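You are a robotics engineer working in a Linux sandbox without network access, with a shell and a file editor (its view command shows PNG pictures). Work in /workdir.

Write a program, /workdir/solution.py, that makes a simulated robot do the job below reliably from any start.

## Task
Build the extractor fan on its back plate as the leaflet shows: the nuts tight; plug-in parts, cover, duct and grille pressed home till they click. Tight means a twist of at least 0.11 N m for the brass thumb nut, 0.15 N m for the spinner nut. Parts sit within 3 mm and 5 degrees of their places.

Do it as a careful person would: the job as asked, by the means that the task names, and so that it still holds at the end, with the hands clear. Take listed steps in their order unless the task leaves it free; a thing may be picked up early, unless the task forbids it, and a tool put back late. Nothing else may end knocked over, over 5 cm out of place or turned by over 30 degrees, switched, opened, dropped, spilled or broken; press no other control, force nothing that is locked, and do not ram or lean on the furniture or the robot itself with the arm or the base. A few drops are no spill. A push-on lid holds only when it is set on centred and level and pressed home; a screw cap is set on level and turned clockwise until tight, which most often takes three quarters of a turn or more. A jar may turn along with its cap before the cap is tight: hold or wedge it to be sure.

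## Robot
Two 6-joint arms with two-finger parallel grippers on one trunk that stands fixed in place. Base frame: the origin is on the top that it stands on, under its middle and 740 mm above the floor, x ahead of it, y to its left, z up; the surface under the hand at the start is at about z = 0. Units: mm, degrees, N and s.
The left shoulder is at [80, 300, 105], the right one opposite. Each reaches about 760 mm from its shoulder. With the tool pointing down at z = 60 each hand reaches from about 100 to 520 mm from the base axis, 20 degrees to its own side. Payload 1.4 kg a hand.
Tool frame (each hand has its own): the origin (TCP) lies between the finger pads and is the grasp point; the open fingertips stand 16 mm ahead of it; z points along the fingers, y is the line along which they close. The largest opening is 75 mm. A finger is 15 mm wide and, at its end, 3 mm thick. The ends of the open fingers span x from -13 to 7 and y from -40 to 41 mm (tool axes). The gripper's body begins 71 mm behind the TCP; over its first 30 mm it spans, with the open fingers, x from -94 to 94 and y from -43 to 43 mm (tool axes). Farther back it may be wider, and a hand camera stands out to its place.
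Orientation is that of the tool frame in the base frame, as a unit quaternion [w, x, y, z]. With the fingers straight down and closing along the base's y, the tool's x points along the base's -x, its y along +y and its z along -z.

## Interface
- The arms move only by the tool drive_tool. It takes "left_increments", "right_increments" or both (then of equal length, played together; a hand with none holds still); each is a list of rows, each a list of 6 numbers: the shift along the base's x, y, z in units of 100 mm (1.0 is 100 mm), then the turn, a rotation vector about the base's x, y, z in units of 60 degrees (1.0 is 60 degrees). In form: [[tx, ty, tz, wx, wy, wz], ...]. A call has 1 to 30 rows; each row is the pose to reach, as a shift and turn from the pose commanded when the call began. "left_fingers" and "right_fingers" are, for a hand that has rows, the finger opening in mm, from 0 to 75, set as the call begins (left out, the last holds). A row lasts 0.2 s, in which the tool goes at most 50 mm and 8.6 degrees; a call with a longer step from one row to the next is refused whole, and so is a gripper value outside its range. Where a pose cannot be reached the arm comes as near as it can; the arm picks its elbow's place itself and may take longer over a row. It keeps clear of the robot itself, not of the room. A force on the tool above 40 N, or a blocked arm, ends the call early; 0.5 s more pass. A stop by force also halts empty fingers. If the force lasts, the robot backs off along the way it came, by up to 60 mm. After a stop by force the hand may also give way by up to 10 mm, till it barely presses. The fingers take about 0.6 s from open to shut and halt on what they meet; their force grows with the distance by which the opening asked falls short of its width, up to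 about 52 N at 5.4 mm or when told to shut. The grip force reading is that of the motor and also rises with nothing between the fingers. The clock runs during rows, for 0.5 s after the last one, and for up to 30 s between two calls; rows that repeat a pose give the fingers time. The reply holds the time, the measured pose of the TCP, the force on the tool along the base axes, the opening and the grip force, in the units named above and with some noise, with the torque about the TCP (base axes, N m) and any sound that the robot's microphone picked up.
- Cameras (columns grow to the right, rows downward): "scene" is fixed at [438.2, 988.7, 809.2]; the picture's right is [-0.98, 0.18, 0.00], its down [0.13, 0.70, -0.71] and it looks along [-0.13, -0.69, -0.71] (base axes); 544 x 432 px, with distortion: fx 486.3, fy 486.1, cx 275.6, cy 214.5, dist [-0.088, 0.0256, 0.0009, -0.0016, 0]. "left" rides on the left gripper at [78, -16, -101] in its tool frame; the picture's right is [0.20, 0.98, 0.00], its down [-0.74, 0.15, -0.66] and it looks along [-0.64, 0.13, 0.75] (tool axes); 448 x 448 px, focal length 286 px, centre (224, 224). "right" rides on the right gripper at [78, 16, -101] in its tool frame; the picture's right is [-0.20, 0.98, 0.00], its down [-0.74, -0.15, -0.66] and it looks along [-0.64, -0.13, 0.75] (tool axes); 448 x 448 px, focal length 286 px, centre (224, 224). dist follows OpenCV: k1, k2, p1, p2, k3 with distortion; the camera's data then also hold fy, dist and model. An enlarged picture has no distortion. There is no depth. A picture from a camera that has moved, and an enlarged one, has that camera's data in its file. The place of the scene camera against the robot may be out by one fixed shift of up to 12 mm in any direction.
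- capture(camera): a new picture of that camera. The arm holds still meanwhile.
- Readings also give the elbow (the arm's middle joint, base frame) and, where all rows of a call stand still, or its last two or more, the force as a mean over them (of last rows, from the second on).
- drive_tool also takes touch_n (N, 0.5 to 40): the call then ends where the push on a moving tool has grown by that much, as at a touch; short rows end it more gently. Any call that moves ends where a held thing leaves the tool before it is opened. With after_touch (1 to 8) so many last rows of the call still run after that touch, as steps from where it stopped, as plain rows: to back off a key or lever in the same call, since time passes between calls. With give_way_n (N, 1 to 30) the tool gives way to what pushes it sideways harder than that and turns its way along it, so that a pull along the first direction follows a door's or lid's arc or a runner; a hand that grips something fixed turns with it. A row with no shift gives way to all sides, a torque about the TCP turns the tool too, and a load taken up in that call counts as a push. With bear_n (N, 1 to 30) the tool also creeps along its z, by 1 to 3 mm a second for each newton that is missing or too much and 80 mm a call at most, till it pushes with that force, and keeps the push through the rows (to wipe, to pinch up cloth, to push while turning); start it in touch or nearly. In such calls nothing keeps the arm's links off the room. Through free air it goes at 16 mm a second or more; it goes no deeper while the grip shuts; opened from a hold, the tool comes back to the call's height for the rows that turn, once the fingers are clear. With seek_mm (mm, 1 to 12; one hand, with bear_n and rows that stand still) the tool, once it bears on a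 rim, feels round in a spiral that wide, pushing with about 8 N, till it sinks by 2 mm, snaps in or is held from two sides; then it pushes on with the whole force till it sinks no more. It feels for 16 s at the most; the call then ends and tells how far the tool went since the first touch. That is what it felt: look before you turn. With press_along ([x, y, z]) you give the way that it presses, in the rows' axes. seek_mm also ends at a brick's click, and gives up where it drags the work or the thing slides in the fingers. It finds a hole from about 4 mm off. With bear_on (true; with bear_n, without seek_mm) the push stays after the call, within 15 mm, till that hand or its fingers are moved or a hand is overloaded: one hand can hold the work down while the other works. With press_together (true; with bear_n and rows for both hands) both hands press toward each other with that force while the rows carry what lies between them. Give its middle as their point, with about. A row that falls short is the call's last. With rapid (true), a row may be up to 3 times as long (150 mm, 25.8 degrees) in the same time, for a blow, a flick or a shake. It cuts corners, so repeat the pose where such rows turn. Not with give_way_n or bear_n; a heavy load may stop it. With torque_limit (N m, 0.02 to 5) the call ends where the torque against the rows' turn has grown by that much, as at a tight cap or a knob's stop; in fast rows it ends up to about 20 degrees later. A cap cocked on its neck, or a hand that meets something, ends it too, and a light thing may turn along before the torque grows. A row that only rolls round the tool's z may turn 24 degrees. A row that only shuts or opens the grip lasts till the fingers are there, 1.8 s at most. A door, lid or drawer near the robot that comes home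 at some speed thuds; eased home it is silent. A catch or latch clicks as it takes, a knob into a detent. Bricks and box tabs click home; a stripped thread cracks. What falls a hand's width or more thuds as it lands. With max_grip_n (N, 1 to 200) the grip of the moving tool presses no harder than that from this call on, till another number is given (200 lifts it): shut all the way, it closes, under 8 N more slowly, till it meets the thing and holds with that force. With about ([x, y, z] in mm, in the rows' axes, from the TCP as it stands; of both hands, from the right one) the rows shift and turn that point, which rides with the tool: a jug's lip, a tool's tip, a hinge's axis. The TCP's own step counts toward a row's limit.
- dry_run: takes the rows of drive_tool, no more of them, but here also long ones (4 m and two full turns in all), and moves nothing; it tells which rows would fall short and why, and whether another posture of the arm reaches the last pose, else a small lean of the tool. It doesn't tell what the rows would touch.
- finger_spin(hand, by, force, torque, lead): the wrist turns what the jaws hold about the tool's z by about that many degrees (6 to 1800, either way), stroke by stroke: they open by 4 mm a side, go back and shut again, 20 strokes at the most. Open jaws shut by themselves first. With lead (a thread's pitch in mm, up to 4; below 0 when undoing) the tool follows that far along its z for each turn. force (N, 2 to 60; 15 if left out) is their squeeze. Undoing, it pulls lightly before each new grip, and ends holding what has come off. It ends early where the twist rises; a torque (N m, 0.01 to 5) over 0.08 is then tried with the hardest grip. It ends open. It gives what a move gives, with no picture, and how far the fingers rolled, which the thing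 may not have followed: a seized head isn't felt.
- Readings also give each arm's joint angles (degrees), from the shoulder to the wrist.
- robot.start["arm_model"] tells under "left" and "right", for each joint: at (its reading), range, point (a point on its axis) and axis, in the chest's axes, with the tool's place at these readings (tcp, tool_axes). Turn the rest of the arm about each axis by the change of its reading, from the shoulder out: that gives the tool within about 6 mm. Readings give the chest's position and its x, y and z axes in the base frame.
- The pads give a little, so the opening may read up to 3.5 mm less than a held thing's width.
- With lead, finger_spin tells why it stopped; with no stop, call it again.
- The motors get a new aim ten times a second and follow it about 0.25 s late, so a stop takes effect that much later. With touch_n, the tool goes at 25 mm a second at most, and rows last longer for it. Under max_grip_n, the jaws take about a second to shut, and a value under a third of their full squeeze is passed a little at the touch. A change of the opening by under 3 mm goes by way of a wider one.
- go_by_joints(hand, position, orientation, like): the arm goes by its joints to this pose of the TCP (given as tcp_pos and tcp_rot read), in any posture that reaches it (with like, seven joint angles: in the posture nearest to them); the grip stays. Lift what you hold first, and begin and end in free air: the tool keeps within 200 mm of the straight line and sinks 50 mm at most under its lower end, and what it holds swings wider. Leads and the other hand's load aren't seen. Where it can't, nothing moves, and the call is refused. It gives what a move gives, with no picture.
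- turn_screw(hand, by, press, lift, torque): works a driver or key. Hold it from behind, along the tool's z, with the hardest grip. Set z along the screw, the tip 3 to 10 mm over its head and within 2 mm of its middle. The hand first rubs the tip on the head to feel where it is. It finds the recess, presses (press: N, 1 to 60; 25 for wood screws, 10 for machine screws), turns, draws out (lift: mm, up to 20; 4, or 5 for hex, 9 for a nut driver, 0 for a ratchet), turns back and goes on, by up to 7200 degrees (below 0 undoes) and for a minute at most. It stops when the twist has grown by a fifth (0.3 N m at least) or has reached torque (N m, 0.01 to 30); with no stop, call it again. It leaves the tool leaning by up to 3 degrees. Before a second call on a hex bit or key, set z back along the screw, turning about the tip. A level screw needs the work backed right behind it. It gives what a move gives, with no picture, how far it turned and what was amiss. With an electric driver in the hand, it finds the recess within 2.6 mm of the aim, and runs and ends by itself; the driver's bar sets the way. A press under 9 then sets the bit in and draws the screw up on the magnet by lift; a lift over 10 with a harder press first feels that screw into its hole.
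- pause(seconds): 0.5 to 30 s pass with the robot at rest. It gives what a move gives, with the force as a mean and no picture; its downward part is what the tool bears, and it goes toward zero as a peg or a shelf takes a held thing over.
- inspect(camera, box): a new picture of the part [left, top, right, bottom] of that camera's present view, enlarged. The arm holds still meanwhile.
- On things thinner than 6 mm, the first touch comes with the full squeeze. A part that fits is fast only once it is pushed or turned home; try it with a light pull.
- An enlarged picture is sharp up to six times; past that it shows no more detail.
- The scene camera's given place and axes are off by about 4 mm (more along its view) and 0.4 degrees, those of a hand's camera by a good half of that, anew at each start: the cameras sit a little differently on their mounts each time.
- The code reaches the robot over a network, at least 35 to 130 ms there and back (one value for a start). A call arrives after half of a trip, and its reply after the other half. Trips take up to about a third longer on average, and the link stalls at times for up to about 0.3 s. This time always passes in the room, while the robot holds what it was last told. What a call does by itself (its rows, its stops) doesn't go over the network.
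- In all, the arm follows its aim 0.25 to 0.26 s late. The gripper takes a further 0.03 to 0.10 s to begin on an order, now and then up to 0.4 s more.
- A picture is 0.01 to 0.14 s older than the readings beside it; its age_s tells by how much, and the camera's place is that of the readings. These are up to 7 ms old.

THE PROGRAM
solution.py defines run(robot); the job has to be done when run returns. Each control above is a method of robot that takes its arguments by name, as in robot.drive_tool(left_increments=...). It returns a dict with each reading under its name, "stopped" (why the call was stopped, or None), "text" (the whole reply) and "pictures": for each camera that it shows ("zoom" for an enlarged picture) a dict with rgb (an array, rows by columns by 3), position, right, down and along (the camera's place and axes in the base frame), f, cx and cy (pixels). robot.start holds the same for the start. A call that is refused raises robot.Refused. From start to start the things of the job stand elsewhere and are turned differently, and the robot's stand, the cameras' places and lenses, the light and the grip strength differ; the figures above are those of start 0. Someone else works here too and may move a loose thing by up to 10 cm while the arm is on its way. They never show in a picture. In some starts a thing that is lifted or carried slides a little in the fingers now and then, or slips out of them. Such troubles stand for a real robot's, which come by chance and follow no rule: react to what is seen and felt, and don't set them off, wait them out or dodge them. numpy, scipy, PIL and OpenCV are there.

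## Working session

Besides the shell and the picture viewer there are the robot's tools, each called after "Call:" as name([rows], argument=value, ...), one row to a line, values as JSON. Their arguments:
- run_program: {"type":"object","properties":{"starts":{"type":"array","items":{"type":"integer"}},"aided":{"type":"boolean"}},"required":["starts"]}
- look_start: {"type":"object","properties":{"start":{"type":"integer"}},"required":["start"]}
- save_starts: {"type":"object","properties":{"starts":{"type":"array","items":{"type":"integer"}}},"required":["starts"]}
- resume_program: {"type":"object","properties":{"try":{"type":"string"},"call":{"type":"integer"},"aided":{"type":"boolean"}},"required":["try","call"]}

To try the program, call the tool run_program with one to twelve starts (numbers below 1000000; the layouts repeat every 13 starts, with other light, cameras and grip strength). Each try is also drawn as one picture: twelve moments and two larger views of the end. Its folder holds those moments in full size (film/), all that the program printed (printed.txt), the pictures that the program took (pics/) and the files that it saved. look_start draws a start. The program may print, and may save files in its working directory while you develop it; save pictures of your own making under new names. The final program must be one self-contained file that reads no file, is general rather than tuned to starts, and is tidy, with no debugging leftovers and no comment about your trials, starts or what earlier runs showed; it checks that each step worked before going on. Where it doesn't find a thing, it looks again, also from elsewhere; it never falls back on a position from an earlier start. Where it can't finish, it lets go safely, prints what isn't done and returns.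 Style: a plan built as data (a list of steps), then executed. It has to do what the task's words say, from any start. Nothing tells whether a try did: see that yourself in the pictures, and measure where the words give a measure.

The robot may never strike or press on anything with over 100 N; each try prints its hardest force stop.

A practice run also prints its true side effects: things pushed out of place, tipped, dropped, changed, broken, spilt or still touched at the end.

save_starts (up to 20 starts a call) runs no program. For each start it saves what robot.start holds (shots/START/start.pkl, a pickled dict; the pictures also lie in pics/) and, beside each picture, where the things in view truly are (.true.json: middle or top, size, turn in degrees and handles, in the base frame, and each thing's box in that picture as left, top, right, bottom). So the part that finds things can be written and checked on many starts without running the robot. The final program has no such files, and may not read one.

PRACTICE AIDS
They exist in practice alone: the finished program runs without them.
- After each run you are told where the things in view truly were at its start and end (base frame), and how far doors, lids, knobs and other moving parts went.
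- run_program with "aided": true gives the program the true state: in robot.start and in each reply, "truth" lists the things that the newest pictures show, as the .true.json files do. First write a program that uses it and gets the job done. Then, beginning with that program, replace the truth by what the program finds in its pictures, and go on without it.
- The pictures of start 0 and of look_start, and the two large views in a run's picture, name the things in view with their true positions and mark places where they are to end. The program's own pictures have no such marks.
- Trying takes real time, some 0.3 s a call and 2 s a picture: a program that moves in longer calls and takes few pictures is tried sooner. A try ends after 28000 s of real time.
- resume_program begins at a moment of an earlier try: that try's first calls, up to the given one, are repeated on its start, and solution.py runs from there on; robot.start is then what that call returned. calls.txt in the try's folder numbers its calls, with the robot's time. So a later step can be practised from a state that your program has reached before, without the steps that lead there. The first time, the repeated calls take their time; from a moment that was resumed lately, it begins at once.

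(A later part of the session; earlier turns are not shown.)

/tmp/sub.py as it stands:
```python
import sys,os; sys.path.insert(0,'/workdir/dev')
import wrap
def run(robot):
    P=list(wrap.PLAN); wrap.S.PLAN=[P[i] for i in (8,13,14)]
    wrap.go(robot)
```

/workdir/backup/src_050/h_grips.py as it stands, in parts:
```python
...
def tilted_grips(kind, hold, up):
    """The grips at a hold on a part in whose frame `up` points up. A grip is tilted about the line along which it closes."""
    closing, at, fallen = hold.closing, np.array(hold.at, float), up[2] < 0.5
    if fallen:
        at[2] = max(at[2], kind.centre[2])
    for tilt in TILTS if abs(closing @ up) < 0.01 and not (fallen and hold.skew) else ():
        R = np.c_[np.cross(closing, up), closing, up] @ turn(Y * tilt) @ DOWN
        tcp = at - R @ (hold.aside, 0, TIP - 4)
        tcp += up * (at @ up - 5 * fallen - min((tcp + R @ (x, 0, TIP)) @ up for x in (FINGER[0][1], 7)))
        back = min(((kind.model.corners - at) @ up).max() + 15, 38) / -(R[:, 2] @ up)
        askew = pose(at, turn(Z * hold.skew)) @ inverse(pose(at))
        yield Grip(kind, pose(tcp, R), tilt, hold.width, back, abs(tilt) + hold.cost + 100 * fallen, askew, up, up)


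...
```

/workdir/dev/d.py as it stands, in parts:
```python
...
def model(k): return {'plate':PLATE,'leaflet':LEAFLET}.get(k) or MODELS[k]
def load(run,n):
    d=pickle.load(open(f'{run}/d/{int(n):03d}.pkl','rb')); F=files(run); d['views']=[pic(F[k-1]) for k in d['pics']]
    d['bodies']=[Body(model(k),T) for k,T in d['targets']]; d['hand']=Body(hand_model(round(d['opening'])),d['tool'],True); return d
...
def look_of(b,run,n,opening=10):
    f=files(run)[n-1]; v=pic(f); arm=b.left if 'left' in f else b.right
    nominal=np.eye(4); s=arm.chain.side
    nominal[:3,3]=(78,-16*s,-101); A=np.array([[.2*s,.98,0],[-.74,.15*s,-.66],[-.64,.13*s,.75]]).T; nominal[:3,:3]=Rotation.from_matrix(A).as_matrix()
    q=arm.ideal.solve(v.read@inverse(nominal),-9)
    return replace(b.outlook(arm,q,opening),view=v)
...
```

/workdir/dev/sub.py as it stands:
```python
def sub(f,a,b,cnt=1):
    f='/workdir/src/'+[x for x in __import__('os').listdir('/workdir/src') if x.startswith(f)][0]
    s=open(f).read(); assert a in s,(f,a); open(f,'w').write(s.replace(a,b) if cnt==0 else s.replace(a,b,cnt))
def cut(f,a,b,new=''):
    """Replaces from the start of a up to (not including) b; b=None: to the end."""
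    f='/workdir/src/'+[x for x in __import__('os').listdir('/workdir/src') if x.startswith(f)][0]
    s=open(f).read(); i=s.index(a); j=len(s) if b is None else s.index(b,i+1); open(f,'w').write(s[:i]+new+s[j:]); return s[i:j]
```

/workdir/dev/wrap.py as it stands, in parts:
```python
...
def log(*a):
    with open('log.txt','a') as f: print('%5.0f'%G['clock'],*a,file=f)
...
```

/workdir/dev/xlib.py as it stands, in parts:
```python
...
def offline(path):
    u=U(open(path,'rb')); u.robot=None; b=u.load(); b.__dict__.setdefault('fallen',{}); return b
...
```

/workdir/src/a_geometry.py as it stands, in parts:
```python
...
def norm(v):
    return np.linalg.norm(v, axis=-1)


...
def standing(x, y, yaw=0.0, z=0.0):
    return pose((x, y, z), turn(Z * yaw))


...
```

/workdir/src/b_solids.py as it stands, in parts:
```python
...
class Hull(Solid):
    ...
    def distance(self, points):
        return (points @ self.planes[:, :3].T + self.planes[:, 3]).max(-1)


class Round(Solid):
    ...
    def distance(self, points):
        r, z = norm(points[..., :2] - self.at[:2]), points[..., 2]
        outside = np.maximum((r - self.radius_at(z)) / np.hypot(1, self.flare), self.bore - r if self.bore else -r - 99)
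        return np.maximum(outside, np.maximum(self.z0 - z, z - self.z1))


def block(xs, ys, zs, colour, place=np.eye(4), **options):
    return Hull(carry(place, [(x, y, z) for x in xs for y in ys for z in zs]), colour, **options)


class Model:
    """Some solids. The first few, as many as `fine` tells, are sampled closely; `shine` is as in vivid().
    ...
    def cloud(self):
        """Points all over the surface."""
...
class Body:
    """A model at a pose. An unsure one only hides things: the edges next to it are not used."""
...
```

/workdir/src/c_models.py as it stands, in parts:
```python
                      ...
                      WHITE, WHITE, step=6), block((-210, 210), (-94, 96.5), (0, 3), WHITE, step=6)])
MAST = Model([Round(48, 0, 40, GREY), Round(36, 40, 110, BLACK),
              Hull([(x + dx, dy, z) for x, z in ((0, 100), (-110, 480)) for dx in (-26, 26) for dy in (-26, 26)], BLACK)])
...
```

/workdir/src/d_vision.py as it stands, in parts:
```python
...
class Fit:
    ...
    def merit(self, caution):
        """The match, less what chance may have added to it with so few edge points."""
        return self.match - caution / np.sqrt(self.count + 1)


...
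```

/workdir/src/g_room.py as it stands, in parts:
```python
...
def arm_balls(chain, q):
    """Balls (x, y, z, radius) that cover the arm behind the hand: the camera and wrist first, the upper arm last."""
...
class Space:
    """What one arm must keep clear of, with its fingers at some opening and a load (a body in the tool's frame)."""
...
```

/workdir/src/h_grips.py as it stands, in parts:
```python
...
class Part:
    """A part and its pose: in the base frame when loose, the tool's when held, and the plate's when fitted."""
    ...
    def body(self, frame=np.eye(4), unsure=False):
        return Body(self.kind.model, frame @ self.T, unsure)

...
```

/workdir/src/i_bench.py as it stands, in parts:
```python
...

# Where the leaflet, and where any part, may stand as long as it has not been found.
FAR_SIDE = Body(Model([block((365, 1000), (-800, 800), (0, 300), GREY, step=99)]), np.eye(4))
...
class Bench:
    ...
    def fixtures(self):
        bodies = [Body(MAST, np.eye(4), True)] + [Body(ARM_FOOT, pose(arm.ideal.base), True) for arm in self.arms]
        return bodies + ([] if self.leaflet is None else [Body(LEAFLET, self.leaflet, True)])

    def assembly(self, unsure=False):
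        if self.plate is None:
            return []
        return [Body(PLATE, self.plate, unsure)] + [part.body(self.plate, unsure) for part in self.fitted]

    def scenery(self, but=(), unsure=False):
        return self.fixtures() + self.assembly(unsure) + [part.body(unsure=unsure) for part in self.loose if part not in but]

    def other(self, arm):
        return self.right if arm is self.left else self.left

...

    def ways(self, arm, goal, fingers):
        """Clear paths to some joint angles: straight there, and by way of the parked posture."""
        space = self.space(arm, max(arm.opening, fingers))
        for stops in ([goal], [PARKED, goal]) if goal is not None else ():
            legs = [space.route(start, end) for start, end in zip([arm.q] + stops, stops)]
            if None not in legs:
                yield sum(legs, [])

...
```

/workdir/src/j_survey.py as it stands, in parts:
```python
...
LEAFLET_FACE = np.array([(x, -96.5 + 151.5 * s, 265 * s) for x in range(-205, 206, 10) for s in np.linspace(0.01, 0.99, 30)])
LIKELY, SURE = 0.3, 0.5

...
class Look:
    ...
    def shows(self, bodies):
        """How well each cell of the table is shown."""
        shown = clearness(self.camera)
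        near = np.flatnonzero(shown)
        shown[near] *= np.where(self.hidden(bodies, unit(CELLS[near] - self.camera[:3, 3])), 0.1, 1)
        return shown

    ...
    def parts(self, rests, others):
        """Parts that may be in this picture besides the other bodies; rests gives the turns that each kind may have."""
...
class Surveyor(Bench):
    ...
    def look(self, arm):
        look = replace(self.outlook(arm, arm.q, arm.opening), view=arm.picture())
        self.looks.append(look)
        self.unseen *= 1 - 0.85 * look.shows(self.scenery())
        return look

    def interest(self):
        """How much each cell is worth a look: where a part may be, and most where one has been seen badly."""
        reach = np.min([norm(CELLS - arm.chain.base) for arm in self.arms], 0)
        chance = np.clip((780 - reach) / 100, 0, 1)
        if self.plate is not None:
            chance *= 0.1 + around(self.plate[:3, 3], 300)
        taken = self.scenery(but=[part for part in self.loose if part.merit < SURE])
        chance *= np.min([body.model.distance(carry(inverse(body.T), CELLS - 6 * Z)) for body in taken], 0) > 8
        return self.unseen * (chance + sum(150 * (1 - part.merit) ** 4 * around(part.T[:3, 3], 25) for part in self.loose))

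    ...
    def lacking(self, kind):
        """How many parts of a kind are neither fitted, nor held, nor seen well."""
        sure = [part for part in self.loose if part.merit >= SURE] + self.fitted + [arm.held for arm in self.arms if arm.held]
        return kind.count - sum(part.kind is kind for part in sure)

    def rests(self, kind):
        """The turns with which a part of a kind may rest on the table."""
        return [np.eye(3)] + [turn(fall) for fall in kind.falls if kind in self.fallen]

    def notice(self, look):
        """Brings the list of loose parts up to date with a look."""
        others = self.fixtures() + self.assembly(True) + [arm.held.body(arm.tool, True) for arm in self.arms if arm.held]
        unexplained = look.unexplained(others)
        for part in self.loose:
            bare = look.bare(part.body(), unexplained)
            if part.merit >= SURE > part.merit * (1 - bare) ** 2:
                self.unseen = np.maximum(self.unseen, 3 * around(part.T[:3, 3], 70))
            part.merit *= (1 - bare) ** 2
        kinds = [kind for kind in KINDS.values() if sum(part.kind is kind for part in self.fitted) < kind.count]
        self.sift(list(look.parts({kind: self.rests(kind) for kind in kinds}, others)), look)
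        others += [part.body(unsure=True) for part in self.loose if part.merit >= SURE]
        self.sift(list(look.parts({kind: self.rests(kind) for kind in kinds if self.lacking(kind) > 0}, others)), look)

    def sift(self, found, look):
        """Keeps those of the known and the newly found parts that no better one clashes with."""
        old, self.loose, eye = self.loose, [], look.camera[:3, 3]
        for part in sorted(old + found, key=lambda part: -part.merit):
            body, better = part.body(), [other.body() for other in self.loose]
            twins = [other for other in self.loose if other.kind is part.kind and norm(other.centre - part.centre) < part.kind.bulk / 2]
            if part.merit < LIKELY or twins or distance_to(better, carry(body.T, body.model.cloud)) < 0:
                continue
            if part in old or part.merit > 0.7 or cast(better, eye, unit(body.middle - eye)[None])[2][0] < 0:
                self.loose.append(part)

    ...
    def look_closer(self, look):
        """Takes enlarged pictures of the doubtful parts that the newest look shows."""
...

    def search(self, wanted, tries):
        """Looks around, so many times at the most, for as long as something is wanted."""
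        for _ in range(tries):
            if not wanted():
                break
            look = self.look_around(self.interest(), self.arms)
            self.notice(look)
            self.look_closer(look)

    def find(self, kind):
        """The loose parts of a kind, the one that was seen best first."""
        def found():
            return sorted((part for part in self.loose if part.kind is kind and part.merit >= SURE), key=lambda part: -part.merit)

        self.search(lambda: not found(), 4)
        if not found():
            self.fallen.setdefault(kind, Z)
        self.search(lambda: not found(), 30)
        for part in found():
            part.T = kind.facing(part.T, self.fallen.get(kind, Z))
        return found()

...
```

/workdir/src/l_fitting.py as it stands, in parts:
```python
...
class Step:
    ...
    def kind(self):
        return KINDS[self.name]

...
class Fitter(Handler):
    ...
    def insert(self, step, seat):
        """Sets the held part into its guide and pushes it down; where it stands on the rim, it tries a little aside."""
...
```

View /tmp/d.png

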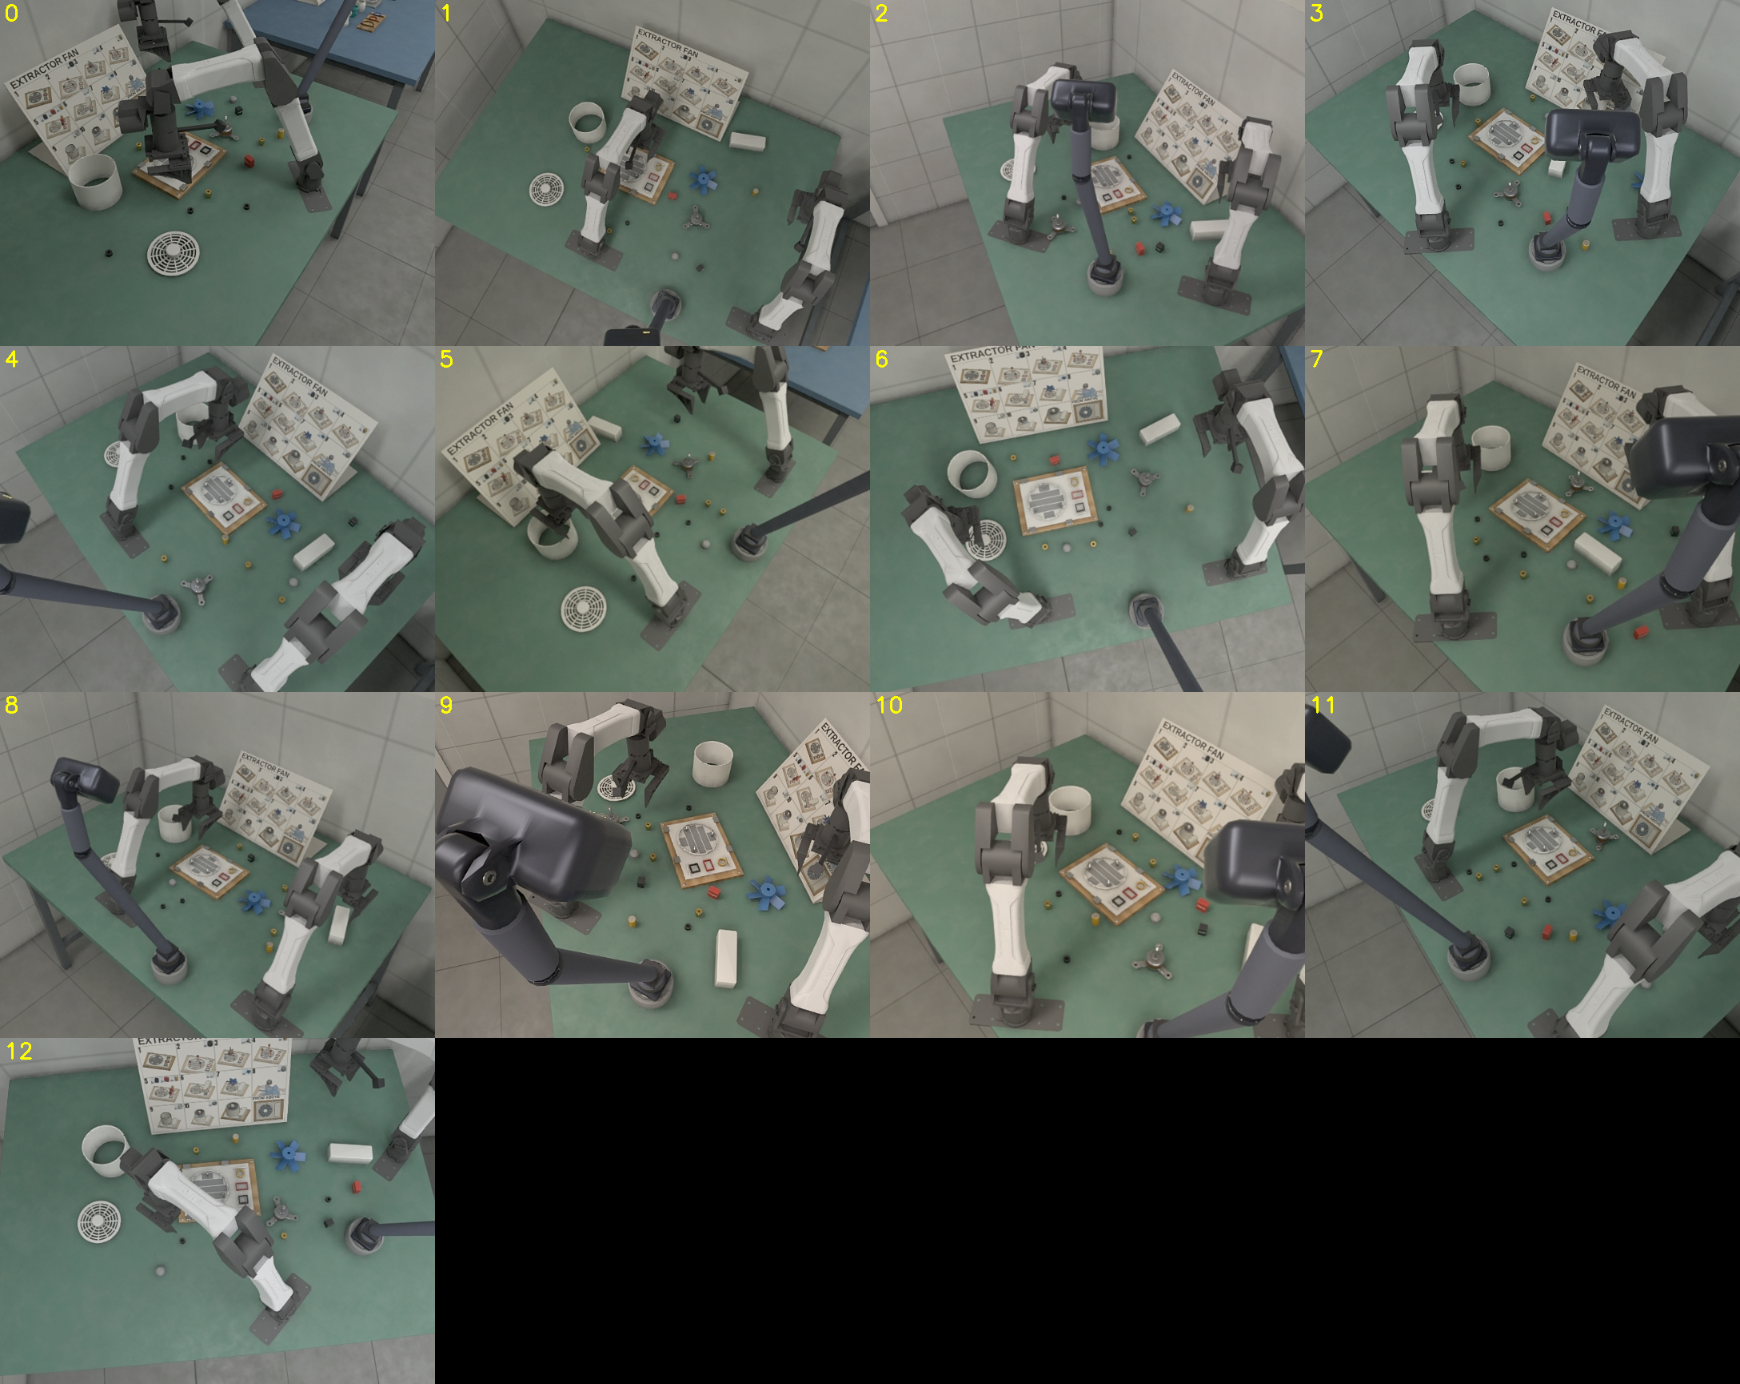

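```bash
cd /workdir && grep -h SURVEY runs/050_start58/log.txt runs/044_start45/log.txt | cut -c1-160; sed -i 's/^ims=\[\]/LEAF.setdefault(6,([712,225],-90))\nims=[]/' /tmp/wall.py; python /tmp/wall.py
```

```text
  156 SURVEY 12 looks 11 sightings; plate [379.  222.6] -89.9 leaflet (array([705.7, 184. ]), np.float64(-90.9)) capa(267,-202|0.63) cove(537,-172|0.87) damp(23
  157 SURVEY 12 looks 11 sightings; plate [378.7 223.6] -89.9 leaflet (array([708.6, 192.7]), np.float64(-90.8)) capa(266,-199|0.64) cove(536,-172|0.70) damp(23Traceback (most recent call last):
  File "/tmp/wall.py", line 29, in <module>
    ce,yaw=LEAF[l]; e=inverse(standing(*ce[:2],yaw))@standing(*map(float,m.groups())); print(l,e[:2,3].round(),round(yaw_of(e),1),end=' | ')
                                                     ~~~~~~~~^^^^^^^^^^^^^^^^^^^^^^^^
ValueError: could not convert string to float: '-134.8)'
```

View /tmp/d.png

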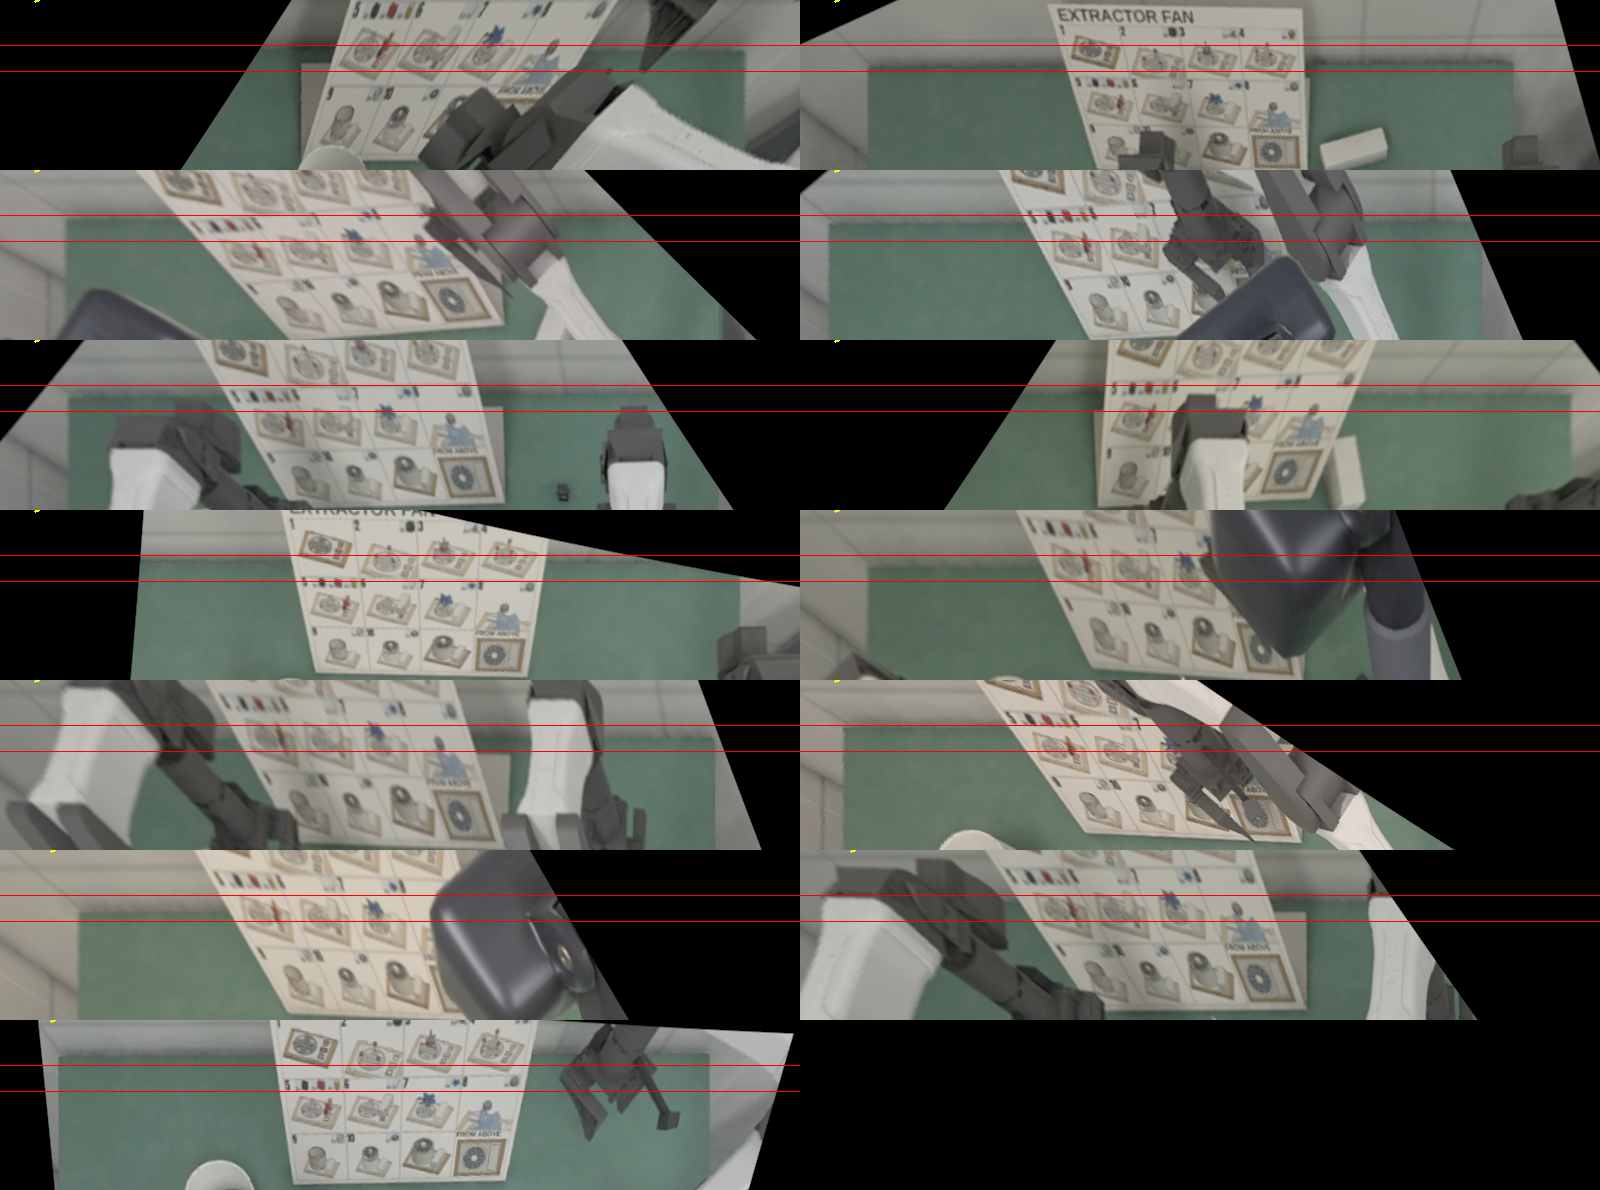

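```bash
cd /workdir && git status 2>/dev/null | head -3; diff -rq src backup/src_050; grep -n "\.centre\|self.unknown\|\.unknown" src/*.py | grep -v "view.centre\|self.centre" | cut -c1-170; sed -n 135,170p src/b_solids.py
```

```text
Files src/a_geometry.py and backup/src_050/a_geometry.py differ
Files src/c_models.py and backup/src_050/c_models.py differ
Files src/f_gauge.py and backup/src_050/f_gauge.py differ
Files src/h_grips.py and backup/src_050/h_grips.py differ
Files src/j_survey.py and backup/src_050/j_survey.py differ
src/h_grips.py:110:        return carry(self.T, self.kind.centre)
src/h_grips.py:170:        at[2] = max(at[2], min(kind.centre[2], 15))
src/h_grips.py:196:        lengthwise = [Hold(kind.centre, way, kind.model.high[2], 20) for way in (Z, -Z) if kind.model.high[2] < 40]
src/i_bench.py:34:        self.unknown, self.unseen = [FAR_SIDE, LOW_AIR], np.ones(len(CELLS))
src/i_bench.py:53:        return Space(arm, self.scenery(but) + self.unknown, arm_balls(other.chain, other.q) + (0, 0, 0, ARM_GUARD),
src/j_survey.py:88:        at = self.view.spot(self.camera, seed, Part(kind, kind.resting(rest, Z)).centre[2])
src/j_survey.py:243:            twins = [other for other in self.loose if other.kind is part.kind and norm(other.centre - part.centre) < part.kind.bulk / 2]
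src/j_survey.py:257:        best, least, pixel = None, -np.inf, view.project(carry(inverse(camera), part.centre))
src/j_survey.py:260:            height = Part(kind, kind.resting(R, Z)).centre[2]
src/j_survey.py:266:            merit = result.merit(3) - ((seen.centre[2] - height) / 11) ** 2
src/j_survey.py:268:                best = kind.facing(kind.settled(seen.T, R[2]), part.T[:3, 2]), seen.centre[2] - height, result
src/j_survey.py:369:        self.unknown = [LOW_AIR]
src/j_survey.py:379:        self.unknown, self.table = [], self.known_table()
src/k_handling.py:194:        spots, R = self.free_spots(arm, kind)[:60] + [before.centre], levelled(before.T[:3, :3], grip.lands)
src/k_handling.py:252:            self.unseen = np.maximum(self.unseen, 3 * around(large.centre, 100))
src/k_handling.py:253:            self.bring_near(large, lambda moved: norm(moved.centre - large.centre) > 150)
src/l_fitting.py:129:            self.bring_near(min(parts, key=lambda part: min(norm(part.centre - arm.chain.base) for arm in self.arms)), handy)
        self.corners = np.concatenate([s.corners for s in solids])
        self.low, self.high = self.corners.min(0), self.corners.max(0)
        self.middle = (self.low + self.high) / 2
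        self.reach = norm(self.corners - self.middle).max()

    def distance(self, points):
        return np.min([s.distance(points) for s in self.solids], 0)

    @cached_property
    def cloud(self):
        """Points all over the surface."""
        spacing = np.clip(self.reach / 7, 3, 10)
        grid = np.stack(np.meshgrid(*[np.linspace(a + 0.01, b - 0.01, int((b - a) / spacing) + 2)
                                      for a, b in zip(self.low, self.high)]), -1).reshape(-1, 3)
        depth = -self.distance(grid)
        points = np.concatenate([s.corners for s in self.solids] + [s.edges[:, 0] for s in self.solids]
                                + [grid[(depth > 0) & (depth < spacing / 2)]])
        sparse = points[np.unique(np.round(points / spacing * 1.5), axis=0, return_index=True)[1]]
        return np.concatenate([sparse] + [s.edges[::2, 0] for s in self.solids[:self.fine]])


@dataclass(eq=False)
class Body:
    """A model at a pose. An unsure one only hides things: the edges next to it are not used."""
    model: Model
    T: np.ndarray
    unsure: bool = False

    def moved(self, by):
        return Body(self.model, by @ self.T, self.unsure)

    @property
    def middle(self):
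        return carry(self.T, self.model.middle)
```

```bash
cd /workdir && python - <<'E'
import sys; sys.path.insert(0,'dev')
from sub import *
sub('h_','''    @property
    def centre(self):
        return self.model.middle * Z
''','''    @cached_property
    def centre(self):
        """The point on the part's axis around which most of it lies."""
        return self.model.cloud.mean(0).round() * Z
''')
sub('h_','min(kind.centre[2], 15))','kind.centre[2])')
sub('c_','MAST = Model(','''WALL = Model([block((-1200, 1200), (105, 900), (0, 900), WHITE, step=99)])  # in the frame of the leaflet
MAST = Model(''')
cut('i_','# Where the leaflet, and where','CELLS =','''# Where the leaflet and the wall behind it, and where any part, may stand as long as they have not been found.
FAR_SIDE = [Body(Model([block((365, 1000), (-800, 800), (0, 300), GREY, step=99)]), np.eye(4)),
            *(Body(WALL, standing(0, 0, yaw) @ standing(0, 455)) for yaw in (-45, -135))]
LOW_AIR = Body(Model([block((-300, 1000), (-800, 800), (0, 95), GREY, step=99)]), np.eye(4))
''')
sub('i_','self.unknown, self.unseen = [FAR_SIDE, LOW_AIR], np.ones(len(CELLS))','self.unknown, self.unseen = FAR_SIDE + [LOW_AIR], np.ones(len(CELLS))')
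sub('i_','''    def assembly(self, unsure=False):''','''    def walls(self):
        return [] if self.leaflet is None else [Body(WALL, self.leaflet)]

    def assembly(self, unsure=False):''')
cut('i_','''        return Space(arm, self.scenery(but) + self.unknown''','''    def ways(''','''        return Space(arm, self.scenery(but) + self.walls() + self.unknown,
                     arm_balls(other.chain, other.q) + (0, 0, 0, ARM_GUARD),
                     arm.opening if opening is None else opening, arm.held.body() if loaded and arm.held else None)

''')
sub('j_','taken = self.scenery(but=[part for part in self.loose if part.merit < SURE])\n','taken = self.scenery(but=[part for part in self.loose if part.merit < SURE]) + self.walls()\n')
sub('j_','''        self.unseen *= 1 - 0.85 * look.shows(self.scenery())
''','''        self.unseen = 0.03 + 0.97 * self.unseen * (1 - 0.85 * look.shows(self.scenery()))
''')
sub('j_','''    def notice(self, look):
        """Brings the list of loose parts up to date with a look."""''','''    def notice(self, look, least=LIKELY):
        """Brings the list of loose parts up to date with a look; a lacking part is listed if it has the least merit."""''')
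sub('j_','''if self.lacking(kind) > 0}, others)), look)''','''if self.lacking(kind) > 0}, others)), look, least)''')
sub('j_','def sift(self, found, look):','def sift(self, found, look, least=LIKELY):')
sub('j_','if part.merit < LIKELY or twins','if part.merit < least or twins')
E
cat > /tmp/w3.py <<'E'
import sys; sys.path.insert(0,'/workdir/dev')
from xlib import *
import d as D
run='/workdir/runs/050_start54'; b=offline(run+'/skip03.state'); k=KINDS['motor']
for a in b.arms: a.q=PARKED
T=D.load(run,61)['targets'][0][1]; c=Part(k,T).centre
for n in [103]+list(range(105,142)):
    l=D.look_of(b,run,n); others=b.fixtures()+b.assembly(True)+[p.body(unsure=True) for p in b.loose if p.merit>=SURE and p.kind is not k]
    found=[p for p in l.parts({k:b.rests(k)},others) if p.merit>.01]
    print(n,[('%.2f'%p.merit,p.centre[:2].round().tolist(),'*' if norm(p.centre-c)<50 else '',round(float(b.table.distance(p.centre-60*Z)))) for p in sorted(found,key=lambda p:-p.merit)],flush=True)
E
timeout 550 python /tmp/w3.py
```

```text
103 [('0.34', [456.0, 383.0], '*', -23), ('0.10', [461.0, 379.0], '*', -25), ('0.03', [674.0, 735.0], '', 376), ('0.01', [666.0, 730.0], '', 370)]
105 [('0.27', [462.0, 384.0], '*', -20), ('0.08', [476.0, 371.0], '*', -29)]
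106 []
107 []
108 [('0.08', [459.0, 376.0], '*', -29), ('0.05', [807.0, 592.0], '', 278), ('0.04', [457.0, 383.0], '*', -23), ('0.03', [817.0, 604.0], '', 292)]
109 [('0.01', [217.0, 643.0], '', 226), ('0.01', [116.0, 505.0], '', 153), ('0.01', [94.0, 518.0], '', 175)]
110 [('0.02', [494.0, -447.0], '', 265)]
111 []
112 [('0.04', [796.0, 613.0], '', 294), ('0.03', [810.0, 624.0], '', 309), ('0.03', [355.0, 766.0], '', 315), ('0.02', [755.0, 653.0], '', 321), ('0.01', [700.0, 708.0], '', 358), ('0.01', [770.0, 669.0], '', 341)]
113 [('0.01', [-96.0, 317.0], '', 156), ('0.01', [199.0, 580.0], '', 179), ('0.01', [245.0, 625.0], '', 196)]
114 []
115 [('0.08', [466.0, 365.0], '*', -38), ('0.07', [460.0, 366.0], '*', -33)]
116 [('0.01', [-68.0, 341.0], '', 133)]
117 [('0.02', [116.0, 534.0], '', 179), ('0.02', [43.0, 465.0], '', 154), ('0.01', [109.0, 533.0], '', 181), ('0.01', [263.0, 690.0], '', 245), ('0.01', [267.0, 695.0], '', 248)]
118 [('0.03', [806.0, 617.0], '', 301), ('0.03', [410.0, 812.0], '', 374)]
119 [('0.01', [158.0, 565.0], '', 186)]
120 [('0.26', [456.0, 379.0], '*', -27), ('0.23', [454.0, 379.0], '*', -28), ('0.08', [458.0, 379.0], '*', -27), ('0.06', [456.0, 390.0], '*', -17), ('0.01', [153.0, 537.0], '', 164)]
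121 [('0.04', [658.0, 770.0], '', 405), ('0.04', [771.0, 635.0], '', 308), ('0.02', [797.0, 641.0], '', 321), ('0.01', [357.0, 768.0], '', 317), ('0.01', [283.0, 702.0], '', 246)]
122 []
123 [('0.01', [190.0, 599.0], '', 200)]
124 []
125 []
126 [('0.10', [448.0, 374.0], '*', -33), ('0.08', [453.0, 382.0], '*', -25)]
127 [('0.02', [-42.0, -406.0], '', 121), ('0.01', [28.0, -477.0], '', 166), ('0.01', [-22.0, -409.0], '', 102)]
128 []
129 []
130 [('0.03', [840.0, 539.0], '', 236), ('0.03', [748.0, 645.0], '', 311), ('0.03', [835.0, 561.0], '', 256), ('0.02', [719.0, 658.0], '', 315)]
131 [('0.05', [458.0, -443.0], '', 247), ('0.04', [-56.0, -381.0], '', 129), ('0.03', [524.0, -382.0], '', 217), ('0.02', [-63.0, -389.0], '', 138), ('0.02', [444.0, -441.0], '', 241), ('0.01', [516.0, -379.0], '', 211)]
132 [('0.03', [491.0, -447.0], '', 264)]
133 []
134 []
135 [('0.03', [-81.0, -363.0], '', 151), ('0.03', [-83.0, -333.0], '', 147)]
136 []
137 [('0.09', [470.0, 367.0], '*', -33), ('0.06', [464.0, 374.0], '*', -30), ('0.03', [862.0, 557.0], '', 260), ('0.02', [732.0, 662.0], '', 323), ('0.02', [734.0, 662.0], '', 324), ('0.02', [742.0, 685.0], '', 348)]
138 [('0.01', [560.0, -370.0], '', 220), ('0.01', [786.0, 28.0], '', 155)]
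139 [('0.02', [-87.0, -357.0], '', 156)]
140 []
141 [('0.37', [458.0, 387.0], '*', -18), ('0.19', [460.0, 383.0], '*', -22), ('0.03', [722.0, 717.0], '', 373), ('0.02', [702.0, 728.0], '', 378), ('0.01', [708.0, 712.0], '', 364)]
```

```bash
cd /workdir && python - <<'E'
import sys; sys.path.insert(0,'dev')
from sub import *
sub('j_','LIKELY, SURE = 0.3, 0.5','FAINT, LIKELY, SURE = 0.06, 0.3, 0.5')
sub('j_','def search(self, wanted, tries):','def search(self, wanted, tries, least=LIKELY):')
sub('j_','''            self.notice(look)
            self.look_closer(look)''','''            self.notice(look, least)
            self.look_closer(look)''')
sub('j_','self.search(lambda: not found(), 30)','self.search(lambda: not found(), 30, FAINT)')
E
python - <<'E'
import re,glob,numpy as np
for lg in sorted(glob.glob('/workdir/runs/0[45][048]*/log.txt')):
    if '048' in lg: continue
    cur=None
    for l in open(lg):
        m=re.search(r'pick \w+ (.*?) \[.*tilt (\S+)',l)
        if m: cur=m.groups()
        m=re.search(r'(held w .* off|WATCH.*moved) \[(.*?)\]',l)
        if m:
            v=np.array(m.group(2).split(),float)
            if abs(v[3:5]).max()>4 or abs(v[:3]).max()>4.5: print(lg[14:25],cur,l.strip()[:110])
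E
```

```text
040_start27 ('duct', '0') 431    held w 4.8 m 0.94 off [-5.4  1.1  0.1  0.9  0.  -0.3] d016
040_start30 ('damp sensor', '-38') 1197    held w 19.0 m 0.96 off [-5.4  0.7 -1.7 -1.5 -1.2 -0.8] d050
040_start30 ('cover', '-8') 1402    held w 43.3 m 0.83 off [0.6 0.1 5.9 0.2 0.6 0.2] d070
040_start30 ('duct', '-15') 1831    WATCH m 0.05 best 0.96 moved [10.1  0.3  3.2 -0.2  5.7  0.1] d097
040_start30 ('grille', '-8') 2041    WATCH m 0.10 best 0.79 moved [-6.  -1.3  2.8  3.6  3.1 -0.4] d118
040_start30 ('grille', '-8') 2138    WATCH m 0.20 best 0.78 moved [ 0.2 -0.6  2.   1.8  4.5 -0.2] d124
040_start30 ('grille', '-8') 2234    WATCH m 0.06 best 0.79 moved [-3.7 -1.3  3.2  4.   6.1 -0.5] d130
040_start31 ('cover', '-8') 1586    WATCH m 0.42 best 0.66 moved [-8.1  2.2  6.1  0.5 -0.5  0.1] d095
040_start31 ('cover', '-8') 1693    WATCH m 0.21 best 0.95 moved [ 4.9 -0.8 -2.3  0.1 -0.2  0.5] d109
040_start31 ('cover', '-8') 1815    WATCH m 0.42 best 0.67 moved [-6.2  1.5  4.   0.2  0.   0. ] d123
040_start32 ('capacitor', '-24') 1289    held w 16.8 m 0.56 off [-11.8  -0.1  -8.8   0.4  -0.6   0. ] d069
040_start32 ('capacitor', '-24') 1297    WATCH m 0.25 best 0.45 moved [ 6.5 -1.2 -1.1  0.  14.1  0. ] d071
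040_start32 ('capacitor', '-24') 1302    WATCH m 0.24 best 0.60 moved [  2.4  -1.9   2.8   0.1 -10.1  -0.1] d073
040_start32 ('capacitor', '-24') 1403    WATCH m 0.20 best 0.48 moved [ 5.7 -1.8 -1.5 -0.1 -6.5  0. ] d087
040_start32 ('capacitor', '-24') 1421    WATCH m 0.13 best 0.40 moved [-4.4  0.8 -2.2  0.1 -4.7  0. ] d092
040_start32 ('capacitor', '-24') 1428    WATCH m 0.13 best 0.60 moved [ 0.8  0.8 -9.   0.   4.5  0. ] d094
040_start32 ('capacitor', '-24') 1433    WATCH m 0.21 best 0.43 moved [ 1.4 -0.8  8.7 -0.2  5.3  0.1] d096
040_start33 ('damp sensor', '0') 1190    held w 16.8 m 0.98 off [-2.1  0.3 -5.3  0.3 -1.1 -0.3] d045
040_start33 ('duct', '-38') 1843    held w 3.2 m 0.91 off [ 5.5  1.3 -3.7 -0.8 -0.2  1.9] d093
044_start38 ('thumb nut', '8') 957    held w 16.1 m 0.61 off [ 5.  -0.2 -8.9 -1.8  1.3  0.6] d041
044_start41 ('motor', '0') 505    held w 40.7 m 0.70 off [ -4.8   0.8  -0.2  -0.7 -11.4  -3. ] d022
044_start41 ('motor', '0') 511    WATCH m 0.14 best 0.41 moved [-1.   0.1 -2.2 -0.9 -7.8  1.2] d023
044_start41 ('motor', '0') 517    WATCH m 0.18 best 0.73 moved [ -6.8  -0.5   0.2   2.7 -12.7  -4.1] d025
044_start41 ('grille', '-15') 1969    WATCH m 0.08 best 0.79 moved [ 1.1 -0.1  7.5  0.1 -0.2  0.1] d096
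044_start41 ('grille', '-15') 2064    WATCH m 0.06 best 0.78 moved [ 1.   0.1  8.5 -0.1 -0.5  0.1] d103
044_start42 ('duct', '0') 1864    held w 4.5 m 0.83 off [-6.5 -0.1 -3.6 -0.8 -0.7 -0.2] d107
044_start42 ('duct', '0') 1932    held w 4.3 m 0.82 off [-5.4  0.6 -1.7 -1.1 -0.5  0.1] d109
044_start42 ('duct', '0') 1998    held w 5.0 m 0.94 off [-6.1  1.1 -1.9  0.7 -0.4 -0.5] d111
044_start42 ('duct', '0') 2065    held w 4.9 m 0.83 off [-5.7  0.6 -3.1 -1.2 -0.5 -0.3] d113
044_start42 ('duct', '0') 2132    held w 4.5 m 0.83 off [-6.4  0.3 -1.4 -0.9 -0.3  0.2] d115
044_start42 ('duct', '0') 2195    held w 4.5 m 0.82 off [-5.6 -0.1 -0.8 -0.7 -0.5  0.1] d117
044_start42 ('duct', '0') 2259    held w 5.0 m 0.92 off [-6.1  1.2 -1.9  0.5 -0.5 -0.2] d119
044_start42 ('duct', '0') 2327    held w 4.5 m 0.83 off [-5.8 -0.2 -1.7 -0.6 -0.3  0.2] d121
044_start42 ('duct', '0') 2394    held w 4.8 m 0.82 off [-4.9  0.9 -3.  -1.5 -0.4  0.1] d123
044_start42 ('duct', '0') 2460    held w 4.8 m 0.91 off [-7.6  1.3 -2.   0.6 -0.9 -0.2] d125
044_start42 ('duct', '0') 2593    held w 4.5 m 0.83 off [-6.1  0.5 -1.6 -1.  -0.3  0.1] d129
044_start42 ('duct', '0') 2658    held w 4.5 m 0.91 off [-5.3  1.2 -2.5  0.8 -0.4  0.5] d131
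044_start42 ('duct', '0') 2724    held w 4.6 m 0.82 off [-6.7  0.5 -2.5 -1.1 -0.5  0.2] d133
044_start42 ('grille', '-24') 2961    WATCH m 0.13 best 0.80 moved [ 3.4  0.   8.1 -0.1 -0.4  0. ] d147
044_start42 ('grille', '-24') 3045    WATCH m 0.08 best 0.77 moved [ 2.2  0.1  5.9 -0.3 -0.5  0.1] d154
044_start42 ('grille', '-24') 3130    WATCH m 0.14 best 0.79 moved [ 3.8 -0.2  8.2  0.1  0.  -0.1] d161
044_start42 ('grille', '-24') 3212    WATCH m 0.09 best 0.78 moved [ 2.4  0.   7.8 -0.2 -0.1  0. ] d168
044_start46 ('duct', '-44') 1681    held w 3.9 m 0.86 off [ 7.6  0.5 -2.9 -0.7  4.2  0.2] d084
044_start46 ('duct', '0') 1752    held w 4.3 m 0.79 off [-7.1 -0.1 -2.7 -0.9 -0.5  0.9] d086
044_start46 ('duct', '0') 1821    held w 4.5 m 0.79 off [-5.3 -0.5 -1.6 -0.7 -0.1  0.5] d088
044_start46 ('duct', '0') 1884    held w 4.5 m 0.90 off [-5.9  0.6 -1.9  0.9 -0.2 -0.3] d090
044_start46 ('duct', '0') 1946    held w 4.3 m 0.90 off [-4.7  0.9 -0.8  0.7  0.   0.6] d092
044_start46 ('duct', '0') 2073    held w 4.5 m 0.90 off [-5.8  0.4 -1.5  0.9  0.1 -0.4] d096
044_start46 ('duct', '0') 2136    held w 4.5 m 0.90 off [-5.3  1.1 -0.1  0.4 -0.1 -0.2] d098
044_start46 ('duct', '0') 2200    held w 4.7 m 0.91 off [-5.7  1.  -2.7  0.6 -0.4  0. ] d100
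044_start46 ('grille', '-24') 2326    WATCH m 0.10 best 0.78 moved [ 2.6  0.   7.9 -0.3  0.4  0.1] d107
044_start47 ('duct', '-15') 1728    WATCH m 0.45 best 0.91 moved [-1.   1.7  5.3 -1.4 -2.3 -0.4] d091
044_start47 ('duct', '-15') 1728    held w 3.4 m 0.91 off [ 2.7  0.4  5.6 -0.9 -1.4 -0.9] d092
044_start47 ('grille', '-8') 1781    WATCH m 0.10 best 0.73 moved [ 1.1 -0.3  6.9  0.5  0.3  0. ] d103
044_start48 ('duct', '-50') 1549    held w 4.6 m 0.48 off [ 5.5  1.9 -5.4  0.9  0.7  1.4] d087
044_start48 ('duct', '0') 1621    held w 4.8 m 0.80 off [-8.1 -0.5 -4.6 -1.  -1.1  0.7] d090
044_start48 ('duct', '0') 1683    held w 4.7 m 0.92 off [-6.8  1.  -3.1  0.4 -0.9 -0.1] d092
044_start48 ('duct', '0') 1749    held w 4.9 m 0.78 off [-7.3 -0.3 -3.1 -1.  -0.9  0.4] d094
044_start48 ('duct', '0') 1813    held w 4.5 m 0.90 off [-6.8  0.8 -3.2  0.7 -1.   0. ] d096
044_start48 ('duct', '0') 1878    held w 4.9 m 0.78 off [-7.8 -0.4 -3.2 -1.  -1.2  0.4] d098
044_start48 ('duct', '0') 1945    held w 4.4 m 0.87 off [-5.1  0.8 -0.9  0.6 -0.2 -0.3] d100
044_start48 ('duct', '0') 2009    held w 4.6 m 0.79 off [-6.5 -0.3 -2.5 -1.  -0.6  0.1] d102
044_start48 ('duct', '0') 2073    held w 4.7 m 0.90 off [-6.2  0.8 -2.2  0.6 -0.7 -0.3] d104
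044_start48 ('duct', '0') 2139    held w 5.0 m 0.80 off [-7.4 -0.5 -3.9 -0.9 -0.9  0.6] d106
044_start48 ('duct', '0') 2205    held w 4.3 m 0.79 off [-6.1 -0.8 -2.6 -0.7 -0.9  0.2] d108
044_start48 ('duct', '0') 2274    held w 4.6 m 0.71 off [-6.4  0.  -3.   0.1 -1.6 -0.2] d110
044_start48 ('duct', '0') 2341    held w 4.4 m 0.89 off [-5.2  0.9 -1.5  0.4 -0.1  0.4] d112
044_start48 ('duct', '0') 2404    held w 4.4 m 0.78 off [-7.1 -0.3 -2.6 -1.  -0.9  0.3] d114
044_start48 ('duct', '0') 2471    held w 4.4 m 0.78 off [-6.3 -0.8 -3.  -0.8 -0.9  0.3] d116
044_start48 ('grille', '-24') 2682    WATCH m 0.13 best 0.78 moved [ 0.7  0.   5.  -0.1 -0.3  0.1] d130
044_start48 ('grille', '-24') 2768    WATCH m 0.09 best 0.78 moved [ 2.6  0.   6.   0.1 -0.3 -0.1] d137
044_start48 ('grille', '-24') 2854    WATCH m 0.09 best 0.79 moved [ 1.2  0.1  6.8 -0.1 -0.2  0. ] d144
044_start48 ('grille', '-24') 2937    WATCH m 0.13 best 0.78 moved [ 0.6  0.   5.4  0.  -0.7  0. ] d151
044_start49 ('duct', '0') 2154    held w 5.0 m 0.77 off [-8.1 -0.5 -5.8 -1.  -0.7  2.1] d094
044_start49 ('duct', '0') 2253    held w 5.2 m 0.67 off [-7.2  0.7 -6.4 -2.  -0.4  1.5] d096
044_start49 ('duct', '0') 2350    held w 5.6 m 0.68 off [-7.3  0.4 -7.1 -1.7  0.1  1.9] d098
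044_start49 ('duct', '0') 2450    held w 4.9 m 0.71 off [-7.  -0.2 -4.6 -1.1 -0.2  1.9] d101
044_start49 ('duct', '0') 2544    held w 5.5 m 0.71 off [-7.3  0.5 -7.  -1.8 -0.2  1.9] d103
044_start49 ('duct', '0') 2640    held w 5.0 m 0.70 off [-8.6 -0.1 -4.4 -1.1 -0.7  1.4] d105
044_start49 ('duct', '0') 2737    held w 4.7 m 0.67 off [-7.  -0.3 -5.1 -1.1 -0.1  2.1] d107
044_start49 ('duct', '0') 2832    held w 4.7 m 0.69 off [-6.3  0.4 -2.7 -1.4 -0.7  1. ] d109
044_start49 ('duct', '0') 2930    held w 4.7 m 0.68 off [-5.6  0.3 -3.  -1.4  0.   0.8] d111
050_start52 ('cover', '0') 1298    held w 43.2 m 0.97 off [-1.8  0.6  7.9 -0.2 -1.2 -0.3] d066
050_start53 ('duct', '0') 381    held w 4.7 m 0.95 off [-6.1  1.7  0.   0.7 -0.2 -0.9] d016
050_start53 ('cover', '-56') 1590    WATCH m 0.00 best 0.68 moved [-2.4  0.5 15.7  0.8  5.5  0.2] d075
050_start53 ('cover', '-56') 1590    held w 42.8 m 0.68 off [-1.   0.5 16.   1.1  5.6  0.5] d076
050_start54 ('motor', '8') 470    held w 40.7 m 0.62 off [-3.3  0.5  0.2  0.  -7.4  1.5] d022
050_start54 ('motor', '8') 477    WATCH m 0.11 best 0.36 moved [ -1.2  -0.9  -4.    1.5 -11.4  -0.9] d023
050_start54 ('motor', '8') 588    WATCH m 0.19 best 0.71 moved [-6.   0.9  1.1 -2.5 -8.6  2.8] d053
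050_start54 ('motor', '0') 628    held w 41.2 m 0.70 off [-2.1  0.5 -5.5  0.2 -0.9  0.4] d055
050_start55 ('duct', '-31') 1887    held w 3.2 m 0.57 off [ 4.6  0.4 -1.3  0.6 -0.2 -0.4] d098
050_start59 ('duct', '-38') 1897    held w 4.2 m 0.44 off [ 0.5  1.9 -4.7  0.6 -1.3  0. ] d104
050_start61 ('cover', '-8') 1532    WATCH m 0.20 best 0.55 moved [-2.   0.   0.5  0.  -4.2  0. ] d106
050_start61 ('duct', '-50') 1860    held w 4.5 m 0.65 off [ 5.3  2.3 -7.1  1.1  1.5  1.4] d125
050_start62 ('duct', '-38') 1959    held w 3.6 m 0.86 off [ 5.4  0.3 -5.  -1.2  0.1  0.7] d094
050_start64 ('capacitor', '0') 1221    held w 16.7 m 0.97 off [-0.1  0.7  5.2 -1.2 -0.2 -0.3] d058
050_start64 ('duct', '-44') 1718    held w 3.9 m 0.92 off [ 7.3  0.5 -5.2  0.7  3.1  0.4] d090
050_start64 ('duct', '-44') 1732    WATCH m 0.00 best 0.97 moved [-4.3 -0.8 -0.4  0.6 -4.5 -0.4] d091
```

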